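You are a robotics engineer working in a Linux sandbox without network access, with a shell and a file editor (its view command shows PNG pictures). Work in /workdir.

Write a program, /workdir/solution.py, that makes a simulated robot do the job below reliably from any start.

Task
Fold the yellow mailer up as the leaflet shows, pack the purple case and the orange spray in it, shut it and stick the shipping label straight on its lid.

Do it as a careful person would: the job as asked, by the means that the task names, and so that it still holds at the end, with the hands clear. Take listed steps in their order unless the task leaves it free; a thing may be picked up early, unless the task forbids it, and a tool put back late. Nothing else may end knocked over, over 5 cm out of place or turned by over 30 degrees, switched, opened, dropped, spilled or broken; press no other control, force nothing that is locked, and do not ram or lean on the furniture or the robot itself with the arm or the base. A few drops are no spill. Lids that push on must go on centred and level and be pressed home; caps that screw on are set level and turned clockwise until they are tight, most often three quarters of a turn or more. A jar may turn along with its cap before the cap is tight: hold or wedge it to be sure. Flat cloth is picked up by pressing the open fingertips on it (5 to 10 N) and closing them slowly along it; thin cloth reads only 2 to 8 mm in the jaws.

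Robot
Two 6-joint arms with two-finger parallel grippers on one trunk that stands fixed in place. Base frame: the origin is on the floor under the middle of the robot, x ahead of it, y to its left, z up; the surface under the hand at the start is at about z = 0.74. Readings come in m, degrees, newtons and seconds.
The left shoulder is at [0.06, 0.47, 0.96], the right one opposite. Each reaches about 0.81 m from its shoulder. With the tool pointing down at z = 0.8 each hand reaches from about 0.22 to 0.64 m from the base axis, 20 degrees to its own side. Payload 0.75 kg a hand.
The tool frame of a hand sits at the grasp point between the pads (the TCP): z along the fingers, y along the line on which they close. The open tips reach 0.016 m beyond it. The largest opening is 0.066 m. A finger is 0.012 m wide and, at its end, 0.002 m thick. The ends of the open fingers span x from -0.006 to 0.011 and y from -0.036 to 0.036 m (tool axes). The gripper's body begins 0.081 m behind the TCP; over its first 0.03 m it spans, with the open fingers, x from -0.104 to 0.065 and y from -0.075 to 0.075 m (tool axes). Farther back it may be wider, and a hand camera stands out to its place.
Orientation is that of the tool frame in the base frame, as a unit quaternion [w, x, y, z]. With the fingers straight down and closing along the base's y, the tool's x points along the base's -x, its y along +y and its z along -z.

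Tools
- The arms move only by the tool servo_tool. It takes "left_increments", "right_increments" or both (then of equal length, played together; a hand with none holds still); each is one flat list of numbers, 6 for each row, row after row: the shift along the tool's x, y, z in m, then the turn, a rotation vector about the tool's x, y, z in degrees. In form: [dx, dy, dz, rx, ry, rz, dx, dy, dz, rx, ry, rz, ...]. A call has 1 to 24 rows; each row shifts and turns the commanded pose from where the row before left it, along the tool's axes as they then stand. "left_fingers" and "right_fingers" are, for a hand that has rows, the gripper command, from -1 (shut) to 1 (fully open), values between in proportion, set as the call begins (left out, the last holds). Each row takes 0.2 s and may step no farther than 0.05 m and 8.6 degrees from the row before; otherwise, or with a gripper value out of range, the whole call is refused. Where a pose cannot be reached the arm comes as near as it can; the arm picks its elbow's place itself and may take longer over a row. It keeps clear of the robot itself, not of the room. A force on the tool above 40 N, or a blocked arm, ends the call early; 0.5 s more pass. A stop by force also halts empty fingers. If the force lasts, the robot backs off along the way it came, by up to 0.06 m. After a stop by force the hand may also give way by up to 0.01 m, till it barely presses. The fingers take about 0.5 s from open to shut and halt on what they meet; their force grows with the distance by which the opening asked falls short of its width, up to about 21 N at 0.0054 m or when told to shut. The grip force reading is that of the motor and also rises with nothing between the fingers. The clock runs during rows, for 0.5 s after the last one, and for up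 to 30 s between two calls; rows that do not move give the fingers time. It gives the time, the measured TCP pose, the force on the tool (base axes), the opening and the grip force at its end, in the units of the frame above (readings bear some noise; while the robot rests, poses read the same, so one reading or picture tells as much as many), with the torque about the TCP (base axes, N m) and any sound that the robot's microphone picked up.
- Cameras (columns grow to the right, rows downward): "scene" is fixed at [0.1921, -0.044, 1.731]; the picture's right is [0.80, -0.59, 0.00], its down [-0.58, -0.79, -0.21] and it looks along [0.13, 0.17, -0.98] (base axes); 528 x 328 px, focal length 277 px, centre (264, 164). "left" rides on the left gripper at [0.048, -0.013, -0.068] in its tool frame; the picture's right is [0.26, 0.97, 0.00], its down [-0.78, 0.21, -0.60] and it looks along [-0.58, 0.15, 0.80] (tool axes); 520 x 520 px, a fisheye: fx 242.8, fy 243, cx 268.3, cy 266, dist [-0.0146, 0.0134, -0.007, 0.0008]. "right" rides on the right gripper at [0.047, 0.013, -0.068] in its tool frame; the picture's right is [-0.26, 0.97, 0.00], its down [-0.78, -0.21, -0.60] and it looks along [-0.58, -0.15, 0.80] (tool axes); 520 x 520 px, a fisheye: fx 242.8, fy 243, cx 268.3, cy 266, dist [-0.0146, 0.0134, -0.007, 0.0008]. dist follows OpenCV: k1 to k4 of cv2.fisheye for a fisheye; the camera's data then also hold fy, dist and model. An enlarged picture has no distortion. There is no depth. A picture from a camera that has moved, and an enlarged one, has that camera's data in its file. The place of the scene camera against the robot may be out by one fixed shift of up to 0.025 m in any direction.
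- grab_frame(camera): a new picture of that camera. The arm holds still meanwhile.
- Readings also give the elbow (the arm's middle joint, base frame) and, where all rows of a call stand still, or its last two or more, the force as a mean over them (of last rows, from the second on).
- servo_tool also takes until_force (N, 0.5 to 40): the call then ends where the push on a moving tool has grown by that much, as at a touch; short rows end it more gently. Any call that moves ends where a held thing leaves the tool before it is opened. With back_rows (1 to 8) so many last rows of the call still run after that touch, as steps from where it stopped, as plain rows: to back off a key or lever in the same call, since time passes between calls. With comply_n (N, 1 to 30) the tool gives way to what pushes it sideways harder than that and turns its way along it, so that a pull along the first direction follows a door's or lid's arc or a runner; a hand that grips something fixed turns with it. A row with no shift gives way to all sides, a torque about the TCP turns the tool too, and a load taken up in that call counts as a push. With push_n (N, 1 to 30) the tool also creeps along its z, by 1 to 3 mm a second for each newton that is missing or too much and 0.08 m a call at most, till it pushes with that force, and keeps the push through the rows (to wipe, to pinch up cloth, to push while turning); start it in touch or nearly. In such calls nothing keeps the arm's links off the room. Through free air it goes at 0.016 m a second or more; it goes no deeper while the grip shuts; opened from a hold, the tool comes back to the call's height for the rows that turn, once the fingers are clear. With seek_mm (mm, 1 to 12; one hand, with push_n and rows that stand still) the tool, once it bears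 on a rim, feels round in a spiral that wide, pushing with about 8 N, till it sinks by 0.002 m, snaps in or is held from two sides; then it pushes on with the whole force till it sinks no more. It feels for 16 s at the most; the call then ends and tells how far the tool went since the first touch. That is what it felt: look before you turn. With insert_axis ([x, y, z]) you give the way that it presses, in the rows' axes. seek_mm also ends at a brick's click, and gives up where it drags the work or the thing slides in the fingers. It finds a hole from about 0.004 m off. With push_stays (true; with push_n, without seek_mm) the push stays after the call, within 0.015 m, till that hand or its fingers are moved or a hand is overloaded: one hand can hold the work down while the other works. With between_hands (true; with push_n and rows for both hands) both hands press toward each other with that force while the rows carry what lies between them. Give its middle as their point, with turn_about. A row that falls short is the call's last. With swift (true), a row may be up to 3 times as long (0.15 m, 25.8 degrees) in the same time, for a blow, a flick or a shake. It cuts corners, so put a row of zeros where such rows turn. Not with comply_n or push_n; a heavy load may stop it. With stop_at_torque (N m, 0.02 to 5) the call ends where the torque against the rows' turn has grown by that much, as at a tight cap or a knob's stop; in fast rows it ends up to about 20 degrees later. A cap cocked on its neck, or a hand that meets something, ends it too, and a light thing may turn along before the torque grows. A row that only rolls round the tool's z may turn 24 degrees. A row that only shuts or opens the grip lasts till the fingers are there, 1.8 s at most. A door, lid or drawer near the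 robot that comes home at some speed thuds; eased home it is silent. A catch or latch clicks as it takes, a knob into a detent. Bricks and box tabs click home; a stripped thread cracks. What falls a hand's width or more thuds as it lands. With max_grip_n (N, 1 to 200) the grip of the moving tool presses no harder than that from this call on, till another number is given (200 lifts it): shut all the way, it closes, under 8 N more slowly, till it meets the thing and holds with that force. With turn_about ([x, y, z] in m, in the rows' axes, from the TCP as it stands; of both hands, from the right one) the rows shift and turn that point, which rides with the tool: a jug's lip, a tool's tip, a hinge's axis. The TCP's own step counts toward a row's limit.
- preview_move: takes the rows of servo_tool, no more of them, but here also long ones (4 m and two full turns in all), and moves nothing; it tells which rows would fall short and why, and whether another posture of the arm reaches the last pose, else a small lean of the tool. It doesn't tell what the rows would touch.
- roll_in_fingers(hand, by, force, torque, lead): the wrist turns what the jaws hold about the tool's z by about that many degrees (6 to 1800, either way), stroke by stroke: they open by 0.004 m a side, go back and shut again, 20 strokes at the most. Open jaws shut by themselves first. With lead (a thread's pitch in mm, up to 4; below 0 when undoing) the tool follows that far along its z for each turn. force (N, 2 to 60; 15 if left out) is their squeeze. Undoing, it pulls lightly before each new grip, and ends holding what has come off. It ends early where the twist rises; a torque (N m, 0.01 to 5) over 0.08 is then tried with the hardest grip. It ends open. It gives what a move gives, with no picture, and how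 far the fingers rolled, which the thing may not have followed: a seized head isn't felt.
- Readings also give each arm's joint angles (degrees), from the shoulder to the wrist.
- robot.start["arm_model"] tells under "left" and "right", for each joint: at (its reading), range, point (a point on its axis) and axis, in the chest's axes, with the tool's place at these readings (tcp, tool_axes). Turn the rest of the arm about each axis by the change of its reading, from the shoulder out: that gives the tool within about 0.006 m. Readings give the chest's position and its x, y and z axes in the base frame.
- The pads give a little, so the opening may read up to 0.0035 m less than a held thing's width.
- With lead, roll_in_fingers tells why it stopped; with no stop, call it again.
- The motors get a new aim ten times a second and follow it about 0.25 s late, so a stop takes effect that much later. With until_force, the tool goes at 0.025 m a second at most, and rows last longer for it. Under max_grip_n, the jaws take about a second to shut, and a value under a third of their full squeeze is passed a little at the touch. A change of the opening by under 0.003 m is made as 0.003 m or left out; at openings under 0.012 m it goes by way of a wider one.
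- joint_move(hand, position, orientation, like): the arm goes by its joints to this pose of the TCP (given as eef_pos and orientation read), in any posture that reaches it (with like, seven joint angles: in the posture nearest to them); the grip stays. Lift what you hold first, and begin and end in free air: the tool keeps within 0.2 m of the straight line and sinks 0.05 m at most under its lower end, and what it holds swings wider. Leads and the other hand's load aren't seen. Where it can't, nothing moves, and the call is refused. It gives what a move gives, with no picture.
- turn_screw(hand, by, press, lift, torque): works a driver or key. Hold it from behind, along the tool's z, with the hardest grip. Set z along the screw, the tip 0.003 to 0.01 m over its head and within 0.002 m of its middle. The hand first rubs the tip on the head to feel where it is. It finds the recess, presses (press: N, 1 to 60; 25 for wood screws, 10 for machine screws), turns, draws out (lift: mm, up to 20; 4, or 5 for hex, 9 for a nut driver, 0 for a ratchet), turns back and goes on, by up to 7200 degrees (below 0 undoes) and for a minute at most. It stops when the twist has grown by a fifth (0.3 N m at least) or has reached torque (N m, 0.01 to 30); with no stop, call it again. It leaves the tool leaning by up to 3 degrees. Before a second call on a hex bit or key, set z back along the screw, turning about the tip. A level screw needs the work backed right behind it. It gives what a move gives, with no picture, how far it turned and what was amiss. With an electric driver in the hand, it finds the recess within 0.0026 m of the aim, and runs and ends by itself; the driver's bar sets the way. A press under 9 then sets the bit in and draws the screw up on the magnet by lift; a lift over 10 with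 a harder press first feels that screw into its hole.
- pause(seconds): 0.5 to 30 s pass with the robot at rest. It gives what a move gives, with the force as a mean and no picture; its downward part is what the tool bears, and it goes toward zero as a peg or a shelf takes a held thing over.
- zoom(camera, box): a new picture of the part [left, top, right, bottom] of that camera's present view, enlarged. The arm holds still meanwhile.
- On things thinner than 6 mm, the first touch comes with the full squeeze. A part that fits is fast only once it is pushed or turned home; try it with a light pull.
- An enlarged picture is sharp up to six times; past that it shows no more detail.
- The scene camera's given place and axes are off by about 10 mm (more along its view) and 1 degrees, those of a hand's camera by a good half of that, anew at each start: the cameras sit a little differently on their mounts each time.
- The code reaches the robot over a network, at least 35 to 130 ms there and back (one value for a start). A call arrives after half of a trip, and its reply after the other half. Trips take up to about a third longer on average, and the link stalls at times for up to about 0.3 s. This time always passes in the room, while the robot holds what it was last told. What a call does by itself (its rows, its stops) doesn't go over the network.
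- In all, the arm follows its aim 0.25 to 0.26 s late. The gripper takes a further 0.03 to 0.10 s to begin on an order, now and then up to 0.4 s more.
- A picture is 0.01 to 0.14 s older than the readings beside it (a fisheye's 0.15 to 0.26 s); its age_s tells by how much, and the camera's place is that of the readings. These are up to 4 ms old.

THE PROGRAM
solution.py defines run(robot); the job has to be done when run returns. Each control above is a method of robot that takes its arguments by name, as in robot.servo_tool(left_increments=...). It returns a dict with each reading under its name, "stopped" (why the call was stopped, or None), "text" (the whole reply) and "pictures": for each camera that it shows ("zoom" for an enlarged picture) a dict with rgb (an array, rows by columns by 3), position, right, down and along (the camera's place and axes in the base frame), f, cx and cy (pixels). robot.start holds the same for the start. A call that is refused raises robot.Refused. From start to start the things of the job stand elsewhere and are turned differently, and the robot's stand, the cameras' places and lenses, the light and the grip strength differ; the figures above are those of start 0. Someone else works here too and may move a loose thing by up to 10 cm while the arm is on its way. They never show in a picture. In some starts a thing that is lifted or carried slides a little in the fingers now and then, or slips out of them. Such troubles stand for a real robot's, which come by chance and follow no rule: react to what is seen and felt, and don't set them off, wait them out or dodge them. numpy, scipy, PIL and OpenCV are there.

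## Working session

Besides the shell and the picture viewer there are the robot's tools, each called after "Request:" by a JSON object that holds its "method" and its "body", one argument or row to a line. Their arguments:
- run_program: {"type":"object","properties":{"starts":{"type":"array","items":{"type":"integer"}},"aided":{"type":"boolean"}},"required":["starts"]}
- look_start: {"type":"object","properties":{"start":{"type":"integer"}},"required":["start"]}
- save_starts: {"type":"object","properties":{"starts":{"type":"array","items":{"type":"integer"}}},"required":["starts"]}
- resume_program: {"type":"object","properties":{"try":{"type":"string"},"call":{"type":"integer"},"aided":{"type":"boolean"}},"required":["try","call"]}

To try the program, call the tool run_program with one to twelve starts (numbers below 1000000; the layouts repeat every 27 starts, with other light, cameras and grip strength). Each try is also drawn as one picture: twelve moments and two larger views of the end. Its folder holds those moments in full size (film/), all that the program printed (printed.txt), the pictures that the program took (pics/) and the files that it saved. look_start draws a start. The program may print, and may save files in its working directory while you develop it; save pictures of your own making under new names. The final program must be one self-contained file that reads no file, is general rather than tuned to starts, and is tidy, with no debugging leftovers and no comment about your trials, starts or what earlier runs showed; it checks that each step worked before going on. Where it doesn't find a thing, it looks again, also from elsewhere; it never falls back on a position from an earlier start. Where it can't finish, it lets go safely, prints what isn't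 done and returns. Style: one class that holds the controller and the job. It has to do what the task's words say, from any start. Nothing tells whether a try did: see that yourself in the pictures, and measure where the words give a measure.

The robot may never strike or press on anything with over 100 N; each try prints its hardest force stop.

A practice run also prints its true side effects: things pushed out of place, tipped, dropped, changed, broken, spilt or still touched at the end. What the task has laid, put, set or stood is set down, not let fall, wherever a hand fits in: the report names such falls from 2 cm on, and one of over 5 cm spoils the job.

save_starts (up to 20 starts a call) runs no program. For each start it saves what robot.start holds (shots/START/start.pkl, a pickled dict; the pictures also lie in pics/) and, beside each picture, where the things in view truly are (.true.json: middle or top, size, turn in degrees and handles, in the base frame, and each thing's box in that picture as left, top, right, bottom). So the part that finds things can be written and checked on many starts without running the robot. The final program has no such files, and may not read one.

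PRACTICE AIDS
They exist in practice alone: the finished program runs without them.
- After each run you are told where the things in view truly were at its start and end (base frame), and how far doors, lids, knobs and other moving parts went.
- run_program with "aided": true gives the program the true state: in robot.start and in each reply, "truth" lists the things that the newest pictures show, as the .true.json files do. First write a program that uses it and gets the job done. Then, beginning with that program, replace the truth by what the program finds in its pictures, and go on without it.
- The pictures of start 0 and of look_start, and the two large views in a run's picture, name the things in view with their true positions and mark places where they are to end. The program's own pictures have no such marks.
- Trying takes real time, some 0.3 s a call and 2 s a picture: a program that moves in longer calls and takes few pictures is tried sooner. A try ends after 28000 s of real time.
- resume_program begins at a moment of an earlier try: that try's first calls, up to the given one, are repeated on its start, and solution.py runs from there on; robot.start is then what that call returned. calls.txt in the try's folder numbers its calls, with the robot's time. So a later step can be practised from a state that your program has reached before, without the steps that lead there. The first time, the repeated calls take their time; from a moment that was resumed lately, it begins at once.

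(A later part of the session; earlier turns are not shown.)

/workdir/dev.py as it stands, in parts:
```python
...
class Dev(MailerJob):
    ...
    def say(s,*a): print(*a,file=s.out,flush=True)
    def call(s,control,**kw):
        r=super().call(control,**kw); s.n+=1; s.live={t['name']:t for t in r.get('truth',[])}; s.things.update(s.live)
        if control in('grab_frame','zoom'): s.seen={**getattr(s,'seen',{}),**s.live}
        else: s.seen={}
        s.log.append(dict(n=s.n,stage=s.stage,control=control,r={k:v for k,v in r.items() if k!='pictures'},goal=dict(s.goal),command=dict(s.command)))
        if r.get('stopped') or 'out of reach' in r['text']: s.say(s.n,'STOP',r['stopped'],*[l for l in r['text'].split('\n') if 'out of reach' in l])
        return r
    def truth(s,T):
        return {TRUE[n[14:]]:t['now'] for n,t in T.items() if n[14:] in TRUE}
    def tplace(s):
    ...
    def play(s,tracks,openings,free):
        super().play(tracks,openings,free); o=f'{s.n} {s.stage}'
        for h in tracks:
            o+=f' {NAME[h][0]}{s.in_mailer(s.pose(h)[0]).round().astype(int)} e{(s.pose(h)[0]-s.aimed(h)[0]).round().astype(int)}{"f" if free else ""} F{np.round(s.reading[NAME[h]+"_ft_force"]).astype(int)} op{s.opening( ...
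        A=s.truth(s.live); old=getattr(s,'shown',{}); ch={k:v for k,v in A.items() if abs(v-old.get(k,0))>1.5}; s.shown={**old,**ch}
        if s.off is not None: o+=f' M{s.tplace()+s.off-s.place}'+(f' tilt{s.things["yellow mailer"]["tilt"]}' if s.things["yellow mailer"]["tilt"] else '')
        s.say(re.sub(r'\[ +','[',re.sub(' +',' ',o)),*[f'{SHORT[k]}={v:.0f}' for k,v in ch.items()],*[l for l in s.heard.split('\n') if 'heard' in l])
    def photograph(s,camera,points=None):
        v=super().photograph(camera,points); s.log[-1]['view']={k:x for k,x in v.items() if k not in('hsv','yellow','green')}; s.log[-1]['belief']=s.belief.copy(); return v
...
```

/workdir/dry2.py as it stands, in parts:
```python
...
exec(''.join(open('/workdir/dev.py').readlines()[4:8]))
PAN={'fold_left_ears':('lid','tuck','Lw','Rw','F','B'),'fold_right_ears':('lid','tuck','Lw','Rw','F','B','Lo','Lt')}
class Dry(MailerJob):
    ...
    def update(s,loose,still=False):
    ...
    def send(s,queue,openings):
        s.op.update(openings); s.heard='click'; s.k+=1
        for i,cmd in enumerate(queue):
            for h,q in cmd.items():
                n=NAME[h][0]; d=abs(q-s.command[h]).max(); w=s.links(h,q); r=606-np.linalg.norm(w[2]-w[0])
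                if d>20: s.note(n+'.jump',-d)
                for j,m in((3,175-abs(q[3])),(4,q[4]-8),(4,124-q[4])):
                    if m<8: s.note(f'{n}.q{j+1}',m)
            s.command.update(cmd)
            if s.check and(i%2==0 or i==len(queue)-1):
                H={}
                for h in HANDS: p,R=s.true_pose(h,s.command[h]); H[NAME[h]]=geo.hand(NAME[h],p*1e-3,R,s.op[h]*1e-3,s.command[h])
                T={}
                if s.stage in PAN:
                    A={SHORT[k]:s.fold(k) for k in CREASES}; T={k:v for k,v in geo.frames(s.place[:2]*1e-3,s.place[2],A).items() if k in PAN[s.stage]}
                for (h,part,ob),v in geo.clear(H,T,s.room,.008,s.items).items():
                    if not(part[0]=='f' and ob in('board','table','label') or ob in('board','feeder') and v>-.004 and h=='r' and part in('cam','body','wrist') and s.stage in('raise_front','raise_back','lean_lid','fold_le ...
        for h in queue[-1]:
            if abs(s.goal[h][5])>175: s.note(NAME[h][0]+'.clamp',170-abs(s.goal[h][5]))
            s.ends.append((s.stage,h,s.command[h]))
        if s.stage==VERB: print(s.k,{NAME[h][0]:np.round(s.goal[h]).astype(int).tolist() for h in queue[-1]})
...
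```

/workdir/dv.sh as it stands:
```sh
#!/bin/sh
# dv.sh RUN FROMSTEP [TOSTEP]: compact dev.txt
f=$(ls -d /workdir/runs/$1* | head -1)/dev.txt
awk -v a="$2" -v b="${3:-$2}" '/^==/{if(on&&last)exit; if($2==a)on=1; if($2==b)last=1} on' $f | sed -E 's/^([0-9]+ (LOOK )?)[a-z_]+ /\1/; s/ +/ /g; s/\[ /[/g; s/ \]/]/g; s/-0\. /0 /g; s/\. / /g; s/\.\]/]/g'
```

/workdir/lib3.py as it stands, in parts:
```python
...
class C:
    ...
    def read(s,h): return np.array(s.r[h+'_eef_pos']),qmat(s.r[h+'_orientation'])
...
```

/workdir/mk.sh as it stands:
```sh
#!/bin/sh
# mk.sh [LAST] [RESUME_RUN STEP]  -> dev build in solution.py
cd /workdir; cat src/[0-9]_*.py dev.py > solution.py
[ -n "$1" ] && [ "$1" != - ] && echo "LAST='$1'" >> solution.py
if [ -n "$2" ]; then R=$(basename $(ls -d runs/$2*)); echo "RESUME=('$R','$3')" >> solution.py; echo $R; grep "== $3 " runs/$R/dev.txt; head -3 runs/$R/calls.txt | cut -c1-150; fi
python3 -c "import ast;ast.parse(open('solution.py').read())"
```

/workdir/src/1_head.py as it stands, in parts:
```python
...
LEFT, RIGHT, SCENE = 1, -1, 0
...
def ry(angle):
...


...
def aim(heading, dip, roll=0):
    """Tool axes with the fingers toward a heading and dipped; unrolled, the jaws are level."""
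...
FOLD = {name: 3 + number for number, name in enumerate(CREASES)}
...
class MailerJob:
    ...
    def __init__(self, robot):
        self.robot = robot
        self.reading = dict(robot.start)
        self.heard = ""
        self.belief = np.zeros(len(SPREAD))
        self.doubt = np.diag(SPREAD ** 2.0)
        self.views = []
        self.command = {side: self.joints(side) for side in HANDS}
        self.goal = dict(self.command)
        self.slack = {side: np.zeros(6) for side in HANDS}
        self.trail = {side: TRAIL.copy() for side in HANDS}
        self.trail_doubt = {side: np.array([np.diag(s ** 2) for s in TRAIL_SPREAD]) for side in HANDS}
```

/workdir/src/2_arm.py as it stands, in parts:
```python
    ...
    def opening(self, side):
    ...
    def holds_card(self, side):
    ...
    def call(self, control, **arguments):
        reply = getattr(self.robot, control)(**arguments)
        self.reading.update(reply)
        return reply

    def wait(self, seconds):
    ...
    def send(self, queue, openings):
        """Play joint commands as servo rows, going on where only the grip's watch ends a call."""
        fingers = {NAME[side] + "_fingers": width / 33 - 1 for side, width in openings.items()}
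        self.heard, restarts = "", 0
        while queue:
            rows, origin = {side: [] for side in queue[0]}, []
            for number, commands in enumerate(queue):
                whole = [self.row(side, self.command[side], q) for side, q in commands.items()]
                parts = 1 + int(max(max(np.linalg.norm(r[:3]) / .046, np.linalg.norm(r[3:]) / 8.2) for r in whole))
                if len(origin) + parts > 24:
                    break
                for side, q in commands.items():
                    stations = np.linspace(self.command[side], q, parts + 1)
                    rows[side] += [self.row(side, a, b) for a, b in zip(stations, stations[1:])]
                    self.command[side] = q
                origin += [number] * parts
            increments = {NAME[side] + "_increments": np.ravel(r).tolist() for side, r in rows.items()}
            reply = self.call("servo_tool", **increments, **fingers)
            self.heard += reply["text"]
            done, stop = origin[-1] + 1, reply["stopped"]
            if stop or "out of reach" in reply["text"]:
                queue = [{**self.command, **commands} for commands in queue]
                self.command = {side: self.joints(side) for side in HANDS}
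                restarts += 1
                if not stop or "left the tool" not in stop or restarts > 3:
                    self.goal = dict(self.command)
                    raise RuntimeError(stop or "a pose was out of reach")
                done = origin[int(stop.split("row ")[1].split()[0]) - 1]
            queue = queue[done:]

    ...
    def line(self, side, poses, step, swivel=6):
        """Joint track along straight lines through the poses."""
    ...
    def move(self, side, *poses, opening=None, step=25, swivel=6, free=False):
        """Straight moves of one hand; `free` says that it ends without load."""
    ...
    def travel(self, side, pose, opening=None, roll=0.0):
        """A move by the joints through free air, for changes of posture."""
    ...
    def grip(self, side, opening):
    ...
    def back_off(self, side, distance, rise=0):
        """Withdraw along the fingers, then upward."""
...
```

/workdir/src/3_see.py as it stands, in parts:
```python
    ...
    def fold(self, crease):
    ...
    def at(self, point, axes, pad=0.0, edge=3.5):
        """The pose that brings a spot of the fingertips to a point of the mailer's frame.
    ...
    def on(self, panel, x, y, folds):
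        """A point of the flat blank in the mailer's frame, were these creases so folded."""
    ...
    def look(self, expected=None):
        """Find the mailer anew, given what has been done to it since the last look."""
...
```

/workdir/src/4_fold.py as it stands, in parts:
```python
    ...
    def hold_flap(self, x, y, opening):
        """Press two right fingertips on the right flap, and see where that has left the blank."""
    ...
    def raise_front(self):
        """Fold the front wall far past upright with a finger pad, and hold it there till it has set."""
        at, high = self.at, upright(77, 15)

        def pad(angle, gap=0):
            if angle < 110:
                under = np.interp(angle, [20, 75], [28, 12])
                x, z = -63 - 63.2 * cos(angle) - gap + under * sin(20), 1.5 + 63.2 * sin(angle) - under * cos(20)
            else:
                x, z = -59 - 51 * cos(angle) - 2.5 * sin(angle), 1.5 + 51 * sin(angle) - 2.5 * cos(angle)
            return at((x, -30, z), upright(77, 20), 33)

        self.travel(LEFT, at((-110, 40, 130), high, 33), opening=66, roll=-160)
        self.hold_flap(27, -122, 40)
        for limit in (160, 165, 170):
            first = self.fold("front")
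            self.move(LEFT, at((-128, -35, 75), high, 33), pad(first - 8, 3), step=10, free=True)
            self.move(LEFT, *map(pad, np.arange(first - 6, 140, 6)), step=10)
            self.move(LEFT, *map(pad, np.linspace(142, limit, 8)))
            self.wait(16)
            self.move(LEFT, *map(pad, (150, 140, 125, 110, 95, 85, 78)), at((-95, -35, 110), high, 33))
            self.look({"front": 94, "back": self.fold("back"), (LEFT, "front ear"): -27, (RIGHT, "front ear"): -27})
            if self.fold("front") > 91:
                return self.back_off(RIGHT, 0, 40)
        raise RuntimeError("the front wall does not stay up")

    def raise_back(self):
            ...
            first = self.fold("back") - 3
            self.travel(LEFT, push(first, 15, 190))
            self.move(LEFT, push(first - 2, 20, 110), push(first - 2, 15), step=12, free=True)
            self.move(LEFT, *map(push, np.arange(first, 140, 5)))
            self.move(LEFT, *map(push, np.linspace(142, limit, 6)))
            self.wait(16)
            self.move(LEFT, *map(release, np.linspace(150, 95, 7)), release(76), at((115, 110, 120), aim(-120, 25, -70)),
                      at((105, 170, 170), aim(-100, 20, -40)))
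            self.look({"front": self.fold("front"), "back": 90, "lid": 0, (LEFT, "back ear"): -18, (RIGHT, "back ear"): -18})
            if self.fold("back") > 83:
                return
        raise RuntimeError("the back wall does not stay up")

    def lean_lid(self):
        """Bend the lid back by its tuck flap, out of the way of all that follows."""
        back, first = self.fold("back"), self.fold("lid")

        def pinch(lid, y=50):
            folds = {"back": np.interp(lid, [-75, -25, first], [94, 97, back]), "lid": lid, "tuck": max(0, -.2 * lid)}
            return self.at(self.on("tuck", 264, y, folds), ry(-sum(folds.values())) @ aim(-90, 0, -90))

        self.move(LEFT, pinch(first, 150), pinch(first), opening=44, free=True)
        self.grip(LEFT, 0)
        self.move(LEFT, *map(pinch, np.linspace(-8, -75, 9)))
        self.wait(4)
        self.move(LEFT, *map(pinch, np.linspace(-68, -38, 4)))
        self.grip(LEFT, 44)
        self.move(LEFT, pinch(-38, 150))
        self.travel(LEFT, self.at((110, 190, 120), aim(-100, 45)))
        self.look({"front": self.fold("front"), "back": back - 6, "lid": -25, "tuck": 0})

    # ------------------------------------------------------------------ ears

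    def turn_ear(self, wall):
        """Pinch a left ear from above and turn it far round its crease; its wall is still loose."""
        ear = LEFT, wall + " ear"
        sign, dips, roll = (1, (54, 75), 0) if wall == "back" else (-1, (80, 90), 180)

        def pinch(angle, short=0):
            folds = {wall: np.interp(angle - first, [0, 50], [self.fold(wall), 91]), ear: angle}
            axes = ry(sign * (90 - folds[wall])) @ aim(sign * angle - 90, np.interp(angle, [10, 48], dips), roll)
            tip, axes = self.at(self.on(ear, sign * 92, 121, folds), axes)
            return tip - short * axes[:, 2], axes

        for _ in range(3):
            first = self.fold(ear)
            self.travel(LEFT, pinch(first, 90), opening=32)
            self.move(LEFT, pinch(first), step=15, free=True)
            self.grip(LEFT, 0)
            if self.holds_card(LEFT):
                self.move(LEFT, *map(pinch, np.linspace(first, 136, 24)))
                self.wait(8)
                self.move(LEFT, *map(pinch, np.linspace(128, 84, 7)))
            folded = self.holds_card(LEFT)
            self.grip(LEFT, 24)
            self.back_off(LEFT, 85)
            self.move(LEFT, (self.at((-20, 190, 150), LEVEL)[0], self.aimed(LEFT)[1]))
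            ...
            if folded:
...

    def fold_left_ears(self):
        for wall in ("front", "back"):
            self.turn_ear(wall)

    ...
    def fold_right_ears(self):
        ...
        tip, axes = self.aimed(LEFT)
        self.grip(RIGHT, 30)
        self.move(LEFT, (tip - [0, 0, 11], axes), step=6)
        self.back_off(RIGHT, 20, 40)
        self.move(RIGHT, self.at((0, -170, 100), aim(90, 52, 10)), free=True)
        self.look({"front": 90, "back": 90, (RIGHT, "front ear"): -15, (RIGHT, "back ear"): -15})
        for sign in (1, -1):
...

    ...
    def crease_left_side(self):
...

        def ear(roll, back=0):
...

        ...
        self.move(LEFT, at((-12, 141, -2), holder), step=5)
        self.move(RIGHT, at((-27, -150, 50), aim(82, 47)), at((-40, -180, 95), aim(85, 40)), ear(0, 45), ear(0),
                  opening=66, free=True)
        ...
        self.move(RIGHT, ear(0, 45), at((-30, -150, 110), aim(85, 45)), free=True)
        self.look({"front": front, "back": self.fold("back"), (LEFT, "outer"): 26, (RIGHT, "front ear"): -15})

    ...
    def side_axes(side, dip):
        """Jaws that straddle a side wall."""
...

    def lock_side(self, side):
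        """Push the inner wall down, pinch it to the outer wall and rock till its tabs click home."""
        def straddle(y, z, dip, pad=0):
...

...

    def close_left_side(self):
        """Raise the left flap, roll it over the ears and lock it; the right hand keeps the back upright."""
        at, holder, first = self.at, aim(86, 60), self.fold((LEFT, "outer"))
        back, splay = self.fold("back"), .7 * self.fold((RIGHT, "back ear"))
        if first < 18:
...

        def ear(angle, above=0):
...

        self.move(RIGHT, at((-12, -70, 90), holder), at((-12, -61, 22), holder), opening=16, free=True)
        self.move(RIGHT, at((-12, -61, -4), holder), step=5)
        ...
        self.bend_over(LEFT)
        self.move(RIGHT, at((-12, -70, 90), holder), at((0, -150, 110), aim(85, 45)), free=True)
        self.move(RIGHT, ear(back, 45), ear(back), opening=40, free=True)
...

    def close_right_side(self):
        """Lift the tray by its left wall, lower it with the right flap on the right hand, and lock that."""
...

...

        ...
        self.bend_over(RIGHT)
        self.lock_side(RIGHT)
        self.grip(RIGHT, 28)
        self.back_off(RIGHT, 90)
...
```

```bash
cd /workdir && sh dv.sh 072 raise_front close_right_side | sed -E 's/ F\[[^]]*\]//g' | cut -c1-150
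```

```text
== raise_front from call 95
97 l[-79 36 136] e[0 0 -3]f op65 M[-0.5 -0.3 -0.2]
98 r[26 -118 28] e[-1 1 0]f op40 M[-0.5 -0.3 -0.2]
99 r[27 -120 7] e[4 8 16] op41 M[-0.5 -0.3 -0.2]
102 LOOK 0.72 1.4s [378.4 80.3 0.4] err [0.5 0.3 0.1]
103 l[-79 -33 22] e[2 1 -1]f op65 M[-0.5 -0.3 -0.1]
104 l[4 -34 50] e[-3 0 0] op66 M[1.5 -0.3 -0.1] F=130
105 l[14 -35 42] e[-5 -1 9] op66 M[2.5 -0.3 -1.1] F=143 Rfe=-11 Lfe=-11
107 l[-62 -36 117] e[1 3 -1] op65 M[4.5 -1.3 -1.1] Rfe=-14 F=89 Lfe=-14
110 LOOK 0.79 4.6s [383.1 79.5 -0.5] err [0.2 0.5 0.1] F=88/89 B=39/39 Lfe=-15/-14 Rfe=-14/-14
111 l[-41 -31 64] e[1 3 0]f op65 M[-0.2 -0.5 -0.1]
112 l[6 -35 50] e[-1 -1 0] op66 M[-0.2 -0.5 -0.1] F=133
113 l[16 -36 39] e[-4 -2 11] op66 M[0.8 -1.5 -0.1] F=148 Rfe=-24 Lfe=-24
115 l[-63 -39 116] e[0 0 -2] op65 M[1.8 -1.5 -0.1] Rfe=-29 F=93 Lfe=-29
118 LOOK 0.81 0.5s [385.6 78.3 -0.9] err [0.7 0.4 -0.3] F=92/93 B=38/39 Lfe=-29/-29 Rfe=-29/-29
119 r[22 -126 28] e[2 -1 -2]f op40 M[-1.7 -1.4 0.3]
== raise_back from call 119
120 l[1 146 190] e[1 -1 0]f op0 M[-1.7 -1.4 0.3]
121 r[-26 -129 29] e[1 2 2]f op50 M[-1.7 -1.4 0.3]
122 r[-28 -130 7] e[3 8 16] op50 M[-1.7 -1.4 0.3]
125 LOOK 0.85 0.5s [384.4 76.9 -1.1] err [0.6 0 -0.5]
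126 l[234 188 93] e[-1 -2 2]f op0 M[-0.6 -1 -0.5]
127 l[241 58 86] e[3 1 1]f op0 M[0.4 -1 -0.5]
129 l[19 18 55] e[2 1 3] op0 M[-0.6 -1 -0.5] B=133 lid=2
130 l[24 15 38] e[10 0 11] op0 M[-0.6 -1 -0.5] B=141 Rbe=-7 Lbe=-7
132 l[107 168 173] e[0 0 0] op0 M[-0.6 -1 0.5] Rbe=-9 B=86 Lbe=-9
135 LOOK 0.83 0.5s [384.2 76.8 -1.1] err [0.3 0.9 -0.4] F=94/93 B=85/86 lid=2 Lbe=-7/-9 Rbe=-9/-9
== lean_lid from call 135
136 l[70 52 208] e[0 2 -2]f op44 M[-0.3 -0.9 0.4] lid=0
137 l[71 51 209] e[1 1 -1] op2 M[-0.3 -0.9 0.4]
138 l[202 58 144] e[14 8 26] op2 M[-4.3 1.1 1.4] tuck=-6 lid=-12 Rbe=-6 B=53
140 l[132 54 195] e[6 4 5] op2 M[-4.3 1.1 1.4] tilt1 tuck=-2 lid=-2
141 l[126 49 192] e[0 -1 2] op44 M[-4.3 1.1 1.4]
142 l[126 148 192] e[1 -2 2] op44 M[-4.3 1.1 1.4] B=69
143 l[110 186 124] e[1 -2 1]f op44 M[-4.3 1.1 1.4] Lbe=-7
146 LOOK 0.83 0.5s [379.9 78.1 0.6] err [0 0.2 0.2] F=91/93 B=72/69 lid=-5 tuck=-0
== fold_left_ears from call 146
148 l[-83 134 122] e[0 1 -1]f op32 M[0 -0.2 -0.2]
149 l[-78 119 33] e[0 0 -2]f op32 M[0 -0.2 -0.2]
150 l[-78 119 32] e[0 0 -3] op2 M[0 -0.2 -0.2]
152 l[-31 56 33] e[0 0 -1] op2 M[-1 -0.2 -0.2] Lfe=134 F=88
154 l[-19 89 33] e[0 0 0] op2 M[0 -0.2 -0.2] Lfe=84
155 l[-19 89 34] e[0 0 0] op24 M[0 -0.2 -0.2] Lfe=80
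156 l[-19 90 118] e[-2 1 -1]f op24 M[0 -0.2 -0.2]
157 l[-19 187 153] e[1 -3 -1] op24 M[0 -0.2 -0.2]
158 l[-11 185 133] e[1 -2 1]f op30 M[0 -0.2 -0.2]
161 LOOK 0.83 0.6s [379.9 78.5 0.8] err [0 0.5 0.4] F=90/89 Lfe=85/80
162 l[101 170 101] e[-1 -1 0]f op33 M[0 -0.5 -0.4]
163 l[76 118 34] e[2 0 1]f op33 M[0 -0.5 -0.4]
164 l[75 118 34] e[2 0 0] op2 M[0 -0.5 -0.4]
166 l[37 61 37] e[2 -1 2] op3 M[0 -0.5 -0.4] Lbe=133 B=86
168 l[31 87 43] e[5 -1 8] op3 M[1 -0.5 -0.4] tilt2 Lbe=83
169 l[31 87 43] e[5 -1 8] op24 M[1 -0.5 -0.4] tilt1 Lbe=79
170 l[1 92 114] e[-1 2 -3]f op24 M[1 -0.5 -0.4] lid=0
171 l[-22 190 150] e[-2 0 -3] op24 M[1 -0.5 -0.4]
172 l[-13 187 130] e[-1 0 -2]f op30 M[1 -0.5 -0.4]
175 LOOK 0.88 0.5s [381.3 78.1 0.4] err [0.4 0.2 0.1] B=87 Lbe=86
== crease_left_side from call 175
176 l[-11 136 23] e[1 -2 1]f op30 M[-0.4 -0.2 -0.1]
177 l[-9 134 7] e[3 -4 7] op30 M[-0.4 -0.2 -0.1]
178 r[-61 -112 40] e[-1 1 2]f op66 M[0.6 -1.2 -0.1]
179 r[-59 -112 38] e[0 2 0] op2 M[-0.4 -2.2 -1.1] Rfe=-0 F=89
180 r[-57 -9 181] e[2 -1 -3] op2 M[0.6 29.8 -1.1] tilt50 Lt=2 Lo=50 Lfe=86 Lbe=81
182 r[-59 -69 132] e[0 0 -2] op2 M[1.6 7.8 -1.1] tilt29 Lo=29 Lfe=80 Lbe=79
183 l[-13 246 100] e[-1 -1 -2] op30 M[0.6 7.8 -1.1] tilt29 F=88
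184 r[-59 -113 39] e[0 0 2] op2 M[-0.4 -2.2 -1.1] Lo=22
185 r[-60 -115 38] e[-1 -2 0] op30 M[-0.4 -3.2 -0.1] Rfe=-9
186 r[-31 -148 113] e[-1 -1 1]f op30 M[-0.4 -3.2 -0.1]
189 LOOK 0.87 0.4s [381.1 75.4 -0.1] err [0.2 0.5 -0.5] F=90/89 B=83 Lo=22/22 Rfe=-9/-9
== close_left_side from call 189
190 r[-10 -56 24] e[1 2 0]f op16 M[-0.2 -0.5 0.5] B=82
191 r[-10 -54 5] e[2 4 8] op16 M[-0.2 -0.5 0.5]
192 l[-9 243 75] e[-1 -2 0]f op0 M[-0.2 0.5 0.5]
193 l[-6 209 31] e[1 -2 0]f op0 M[-0.2 0.5 0.5]
194 l[-6 86 107] e[1 3 -1] op0 M[-0.2 0.5 0.5] Li=6 Lt=7 F=84 Lo=87 Lfe=89
195 l[-5 67 98] e[2 4 0] op0 M[-0.2 0.5 0.5] Li=13 Lt=23 Lo=90 Lbe=90
196 l[-5 71 97] e[3 1 2] op16 M[-0.2 0.5 0.5] Li=11 Lt=27 Lfe=91
197 l[-5 79 94] e[2 1 2] op32 M[-0.2 0.5 0.5]
198 l[-6 86 92] e[2 1 2] op48 M[-0.2 0.5 0.5]
199 l[-5 68 63] e[2 1 2] op48 M[-0.2 0.5 0.5] Lt=66 Li=18 Lbe=94
200 r[-1 -147 111] e[-1 1 -1]f op16 M[-0.2 0.5 0.5] Lt=68 B=80
201 r[64 -110 39] e[-1 0 0]f op40 M[0.8 0.5 0.5] Li=16
202 r[65 -110 39] e[-1 0 -1] op2 M[-0.2 0.5 0.5] Rbe=3 Lbe=91
203 r[59 -110 39] e[0 0 -1] op2 M[-0.2 -0.5 -0.5] Lt=70 Lw=-2
204 l[-5 68 32] e[3 -1 2] op48 M[-0.2 -0.5 -0.5] Li=35 Lt=94 Lfe=90
205 l[-5 72 25] e[3 -1 2] op48 M[-0.2 0.5 -0.5] Li=42 Lt=96
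206 l[-5 74 24] e[3 1 1] op33 M[0.8 0.5 -0.5] Li=50 Rbe=1 Lt=98 F=86
207 l[-5 73 24] e[2 0 1] op36 M[0.8 0.5 -0.5] tilt1 Li=48
208 l[-5 78 20] e[3 -1 2] op36 M[0.8 0.5 -0.5] tilt1 Li=56
209 l[-5 79 20] e[3 0 2] op25 M[1.8 1.5 -1.5] tilt1 Li=63
210 l[-5 79 20] e[3 0 2] op25 M[1.8 0.5 -1.5] tilt1
211 l[-4 79 20] e[3 -3 6] op25 M[1.8 0.5 -1.5] tilt1
212 l[-4 79 20] e[3 -3 6] op24 M[1.8 0.5 -1.5] tilt1 Li=66 Lt=96
213 l[-2 81 20] e[5 4 6] op12 M[3.8 -1.5 -1.5] tilt1 Li=105 Lt=70
214 l[-2 84 19] e[5 1 5] op9 M[3.8 -2.5 -0.5] tilt1 Li=110
215 l[-4 84 18] e[4 -1 4] op10 M[2.8 -1.5 -0.5] tilt2 Lt=69
216 l[-5 85 17] e[3 0 3] op9 M[1.8 -1.5 -0.5] tilt2
217 l[-6 84 16] e[2 -1 2] op9 M[1.8 -0.5 -0.5] tilt2
218 l[-5 85 16] e[3 0 2] op9 M[2.8 -1.5 -0.5] tilt2
219 l[-6 85 16] e[1 0 2] op9 M[0.8 -0.5 -0.5] tilt2 Li=112
220 l[-6 86 16] e[2 1 2] op9 M[1.8 -0.5 -0.5] tilt2 Li=110
221 l[-6 85 15] e[1 0 1] op9 M[0.8 -0.5 -0.5] tilt2 Li=112
222 l[-5 86 17] e[2 1 3] op9 M[1.8 -0.5 -0.5] tilt1 Li=110
223 l[-6 85 15] e[1 0 1] op9 M[1.8 -0.5 0.5] tilt2
== fold_right_ears from call 223
224 r[60 -109 48] e[1 1 7] op30 M[2.8 1.5 0.5] tilt1 Li=112 Rbe=-2
225 l[-4 86 13] e[3 1 10] op8 M[3.8 0.5 0.5]
226 r[60 -125 96] e[2 -1 2]f op30 M[3.8 0.5 0.5] B=91
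227 r[2 -167 102] e[2 1 0]f op30 M[3.8 0.5 0.5]
230 LOOK 0.88 0.4s [384.8 75.7 0.8] err [-0.1 -0.3 0.5] F=88/86 B=91/91 Lt=90/70 Li=90/110 Rfe=-9 Rbe=-0
231 r[89 -118 19] e[-2 2 1]f op0 M[0.1 0.3 -0.5] Li=110
233 r[50 -58 29] e[17 -4 12] op0 M[0.1 0.3 -0.5] Rbe=156 Lt=72 B=83 Rw=2
235 r[19 -148 57] e[0 -1 0] op0 M[1.1 0.3 0.5] Li=103 Lt=78 Rbe=93
236 r[1 -168 103] e[0 -1 0]f op0 M[1.1 0.3 0.5] B=86
237 r[-88 -122 17] e[0 -1 -1]f op0 M[2.1 0.3 0.5]
238 r[-26 -55 16] e[3 -2 -1] op0 M[2.1 -0.7 0.5] Li=100 Rfe=139 Lt=80
240 r[-16 -147 57] e[0 1 1] op0 M[2.1 -0.7 0.5] Rfe=84
241 r[1 -166 103] e[0 1 0]f op0 M[2.1 -0.7 0.5] Rw=-2 B=87
242 l[-10 89 14] e[0 4 0] op8 M[-1.9 3.3 0.5] tilt1 F=88
245 LOOK 0.84 0.4s [382.9 79.1 1.2] err [0.1 0.1 -0.2] Lt=90/80 Li=90/100 Rfe=84 Rbe=82
== close_right_side from call 245
246 r[-7 -288 191] e[0 0 -1]f op0 M[-6.1 -11.1 1.3] tilt1
247 l[-9 83 144] e[-1 2 0]f op8 M[-1.1 -2.1 0.3]
248 r[-9 -217 105] e[-2 0 0]f op0 M[-0.1 -3.1 0.3]
249 l[-4 85 14] e[3 3 0] op9 r[-5 -150 91] e[3 0 2] op0 M[0.9 -1.1 -1.7] tilt1 Ri=9 Rt=10 Ro=52
250 r[-5 -84 109] e[2 0 2] op0 M[0.9 -1.1 -0.7] Ri=6 Rt=7 Ro=89 Rfe=89
251 r[-3 -64 99] e[4 -2 2] op0 M[1.9 -0.1 -0.7] Ri=13 Rt=24 Ro=90
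252 r[-4 -69 99] e[2 1 4] op16 M[0.9 -0.1 -0.7] Ri=11 Rt=27
253 r[-4 -76 98] e[2 2 6] op32 M[0.9 -0.1 -0.7]
254 r[-3 -84 95] e[2 1 6] op48 M[0.9 -0.1 -0.7]
255 r[-2 -65 71] e[4 1 11] op48 M[1.9 -0.1 -0.7] Ri=13 Rt=60
256 r[4 -62 66] e[12 6 36] op50 M[1.9 -0.1 -0.7] Ri=11 Rt=74 Rfe=93
257 r[5 -62 65] e[12 11 43] op49 M[1.9 0.9 -0.7] Rt=76
258 STOP stopped in row 1 (right hand): the force on the tool passed its limit at 40 N (the readings are from after the stop); the commanded pose is n
TROUBLE 258 stopped in row 1 (right hand): the force on the tool passed its limit at 40 N (the readings are from after the stop); the commanded pose i
```

```bash
cd /workdir && grep -n heard runs/072_start0/dev.txt | sed -E 's/.*(^[0-9]+:[0-9]+).*(heard.*)/\1 \2/' | cut -c1-80
python3 - <<'EOF'
p='src/4_fold.py'; s=open(p).read()
a=s.index('    def lean_lid'); b=s.index('    # ------------------------------------------------------------------ ears')
s=s[:a]+'''    def right_ear(self, wall, angle, above=0):
        """Right fingers from the side on a wall's ear, that wall standing at an angle."""
        sign = 1 if wall == "back" else -1
        spot = self.on((RIGHT, wall + " ear"), sign * (94 + above), -113, {wall: angle, (RIGHT, wall + " ear"): 0})
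        return self.at(spot, ry(sign * (90 - angle)) @ aim(88, 42))

    def hold_wall(self, wall, angle=93):
        """Pinch a wall's right ear and bring the wall upright by it."""
        first = self.fold(wall)
        self.move(RIGHT, self.at((0, -160, 115), aim(85, 45)), self.right_ear(wall, first, 45),
                  self.right_ear(wall, first), opening=60, free=True)
        self.grip(RIGHT, 0)
        if not self.holds_card(RIGHT):
            raise RuntimeError(f"the {wall} wall's ear is not in the fingers")
        self.move(RIGHT, *[self.right_ear(wall, a) for a in np.linspace(first, angle, 4)])
        self.belief[[FOLD[wall], FOLD[RIGHT, wall + " ear"]]] = angle, 0

    def leave_wall(self):
        self.grip(RIGHT, 30)
        self.back_off(RIGHT, 20, 40)
        self.move(RIGHT, self.at((0, -160, 115), aim(85, 45)), free=True)

    def lean_lid(self):
        """Bend the lid back by its tuck flap, out of the way of all that follows."""
        def pinch(lid, y=50):
            folds = {"back": 93, "lid": lid, "tuck": 0}
            return self.at(self.on("tuck", 264, y, folds), ry(-93 - lid) @ aim(-90, 0, -90))

        self.back_off(RIGHT, 0, 50)
        self.hold_wall("back")
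        for limit in (-58, -68, -78):
            first = self.fold("lid")
            self.travel(LEFT, pinch(first, 150), opening=60)
            self.move(LEFT, pinch(first), free=True)
            self.grip(LEFT, 0)
            self.move(LEFT, *map(pinch, np.linspace(first, limit, 9)))
            self.wait(4)
            self.move(LEFT, *map(pinch, np.linspace(limit, -28, 5)))
            self.grip(LEFT, 44)
            self.move(LEFT, pinch(-28, 150))
            self.travel(LEFT, self.at((40, 200, 130), aim(-95, 45)))
            self.look({"back": 92, "lid": -26, "tuck": 0})
            if self.fold("lid") < -20:
                self.leave_wall()
                self.look({"back": 84, (RIGHT, "back ear"): -8})
                return
        raise RuntimeError("the lid does not lean back")

'''+s[b:]
s=s.replace("for limit in (160, 165, 170):","for limit in (169, 174, 179):").replace('self.fold("front") > 91','self.fold("front") > 93').replace('{"front": 94, "back": self.fold("back"), (LEFT, "front ear"): -27, (RIGHT, "front ear"): -27}','{"front": 96, "back": self.fold("back"), (LEFT, "front ear"): -33, (RIGHT, "front ear"): -33}')
s=s.replace('''"back": 90, "lid": 0, (LEFT, "back ear"): -18, (RIGHT, "back ear"): -18})
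            if self.fold("back") > 83:''','''"back": 86, "lid": 0, (LEFT, "back ear"): -10, (RIGHT, "back ear"): -10})
            if self.fold("back") > 81:''')
s=s.replace("[self.fold(wall), 91]), ear: angle}","[self.fold(wall), 93]), ear: angle}").replace("np.linspace(first, 136, 24)))\n                self.wait(8)","np.linspace(first, 140, 24)))\n                self.wait(12)").replace("np.linspace(128, 84, 7)","np.linspace(132, 87, 7)")
s=s.replace('''        for wall in ("front", "back"):
            self.turn_ear(wall)''','''        self.hold_flap(-10, -130, 50)
        for wall in ("front", "back"):
            self.turn_ear(wall)''')
a=s.index('        back, splay = self.fold("back"), .7'); b=s.index('        self.move(RIGHT, at((-12, -70, 90), holder), at((-12, -61, 22)')
s=s[:a]+'''        if first < 16:
            raise RuntimeError("the left flap lies too low to get under it")
'''+s[b:]
a=s.index('        self.move(RIGHT, at((-12, -70, 90), holder), at((0, -150, 110)'); b=s.index('    def close_right_side')
s=s[:a]+'''        self.move(RIGHT, at((-12, -70, 90), holder))
        self.hold_wall("back")
        self.pinch_side(LEFT)
        for wall in ("front", "back", "front"):
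            if self.rock_side(LEFT):
                return self.leave_wall()
            self.leave_wall()
            self.look({"front": 87, "back": 88})
            self.grip(LEFT, 16)
            self.hold_wall(wall, 98)
            self.grip(LEFT, 0)
        raise RuntimeError("the left side wall did not lock")

'''+s[b:]
a=s.index('    def lock_side'); b=s.index('    def close_left_side')
s=s[:a]+'''    def straddle(self, side, y, z, dip, pad=0):
        return self.at((-4, side * y, z), self.side_axes(side, dip), side * pad)

    def pinch_side(self, side):
        """Push the inner wall down and pinch it to the outer wall."""
        self.clicks = 0
        self.move(side, *[self.straddle(side, 92, z, dip, -24) for z, dip in ((52, 72), (44, 76), (36, 80), (28, 84))], step=4)
        for opening, *spot in ((33, 73, 23, 87), (21, 79, 18, 91), (0, 82, 14, 92)):
            self.move(side, self.straddle(side, *spot), step=4)
            self.grip(side, opening)
            if opening:
                self.grip(side, opening + 3)
        for name in ("outer", "top", "inner", "front ear", "back ear"):
            self.belief[FOLD[side, name]] = 90

    def rock_side(self, side):
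        """Rock the pinched wall till its tabs click home; gives whether they did."""
        for dip in (82, 95) * 4:
            if self.clicks:
                break
            self.move(side, self.straddle(side, 89.5 - self.opening(side) / 2, 14, dip), step=2, swivel=2)
        self.move(side, self.straddle(side, 85, 14, 90), swivel=2)
        return self.clicks > 0

'''+s[b:]
s=s.replace('''        self.lock_side(RIGHT)
''','''        self.pinch_side(RIGHT)
        if not self.rock_side(RIGHT):
            raise RuntimeError("the right side wall did not lock")
''')
s=s.replace('''        self.grip(RIGHT, 30)
        self.move(LEFT, (tip - [0, 0, 11], axes), step=6)
        self.back_off(RIGHT, 20, 40)
        self.move(RIGHT, self.at((0, -170, 100), aim(90, 52, 10)), free=True)
''','''        self.move(LEFT, (tip - [0, 0, 11], axes), step=6)
''').replace('(RIGHT, "front ear"): -15, (RIGHT, "back ear"): -15})','(RIGHT, "front ear"): -9, (RIGHT, "back ear"): -5})')
s=s.replace('(LEFT, "outer"): 26, (RIGHT, "front ear"): -15}','(LEFT, "outer"): 23, (RIGHT, "front ear"): -9}')
s=s.replace("at((-27, -150, 50), aim(82, 47))","at((-10, -150, 50), aim(83, 47))")
open(p,'w').write(s)
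p='src/2_arm.py'; s=open(p).read()
s=s.replace('''        self.reading.update(reply)
''','''        self.reading.update(reply)
        self.clicks += sum(line.count("click") for line in reply["text"].splitlines() if "heard" in line)
''').replace('''        self.heard, restarts = "", 0
''','''        restarts = 0
''').replace('''            self.heard += reply["text"]
''','')
open(p,'w').write(s)
p='src/1_head.py'; s=open(p).read()
s=s.replace('self.heard = ""','self.clicks = 0')
open(p,'w').write(s)
p='dev.py'; s=open(p).read()
s=s.replace("*[l for l in s.heard.split('\\n') if 'heard' in l])",")").replace("        if r.get('stopped') or","        for l in r['text'].split('\\n'):\n            if 'heard' in l: s.say(s.n,'HEARD',l[-60:])\n        if r.get('stopped') or")
open(p,'w').write(s)
p='dry2.py'; s=open(p).read()
s=s.replace("s.heard='click'","s.clicks=1").replace("'Lo','Lt')}","'Lo','Lt'),'lean_lid':('Rw',)}").replace("PAN={'fold_left_ears':('lid','tuck','Lw','Rw','F','B'),'fold_right_ears':('lid','tuck','Lw','Rw','F','B','Lo','Lt'),","PAN={'fold_left_ears':('lid','tuck','Lw','Rw','F','B'),")
open(p,'w').write(s)
EOF
python3 dry2.py 0 10 21 -l close_right_side | tail -n +7; sh mk.sh close_right_side 071 raise_front >/dev/null
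```

```text
fold_left_ears l.mount/Lw=2@6[0 21 10] l.mount/lid=2@6[0 21 10] l.f/F=0@6[10 21 0] l.f/Lw=4@15[0 21 10] l.body/Lw=7@13[21 0 10]
crease_left_side r.jump=-25@10[21 10 0] r.lean=-2@5[21]
close_left_side l.clamp=-73@4[21 0 10] r.cam/feeder=2@26[0 10] l.cam/case=8@4[10]
fold_right_ears r.cam/feeder=8@3[0 10] r.lean=-6@2[21]
close_right_side r.clamp=-77@3[0 10 21] l.rail/r rail=-2@15[10 0 21] r.lean=-3@18[21]
```

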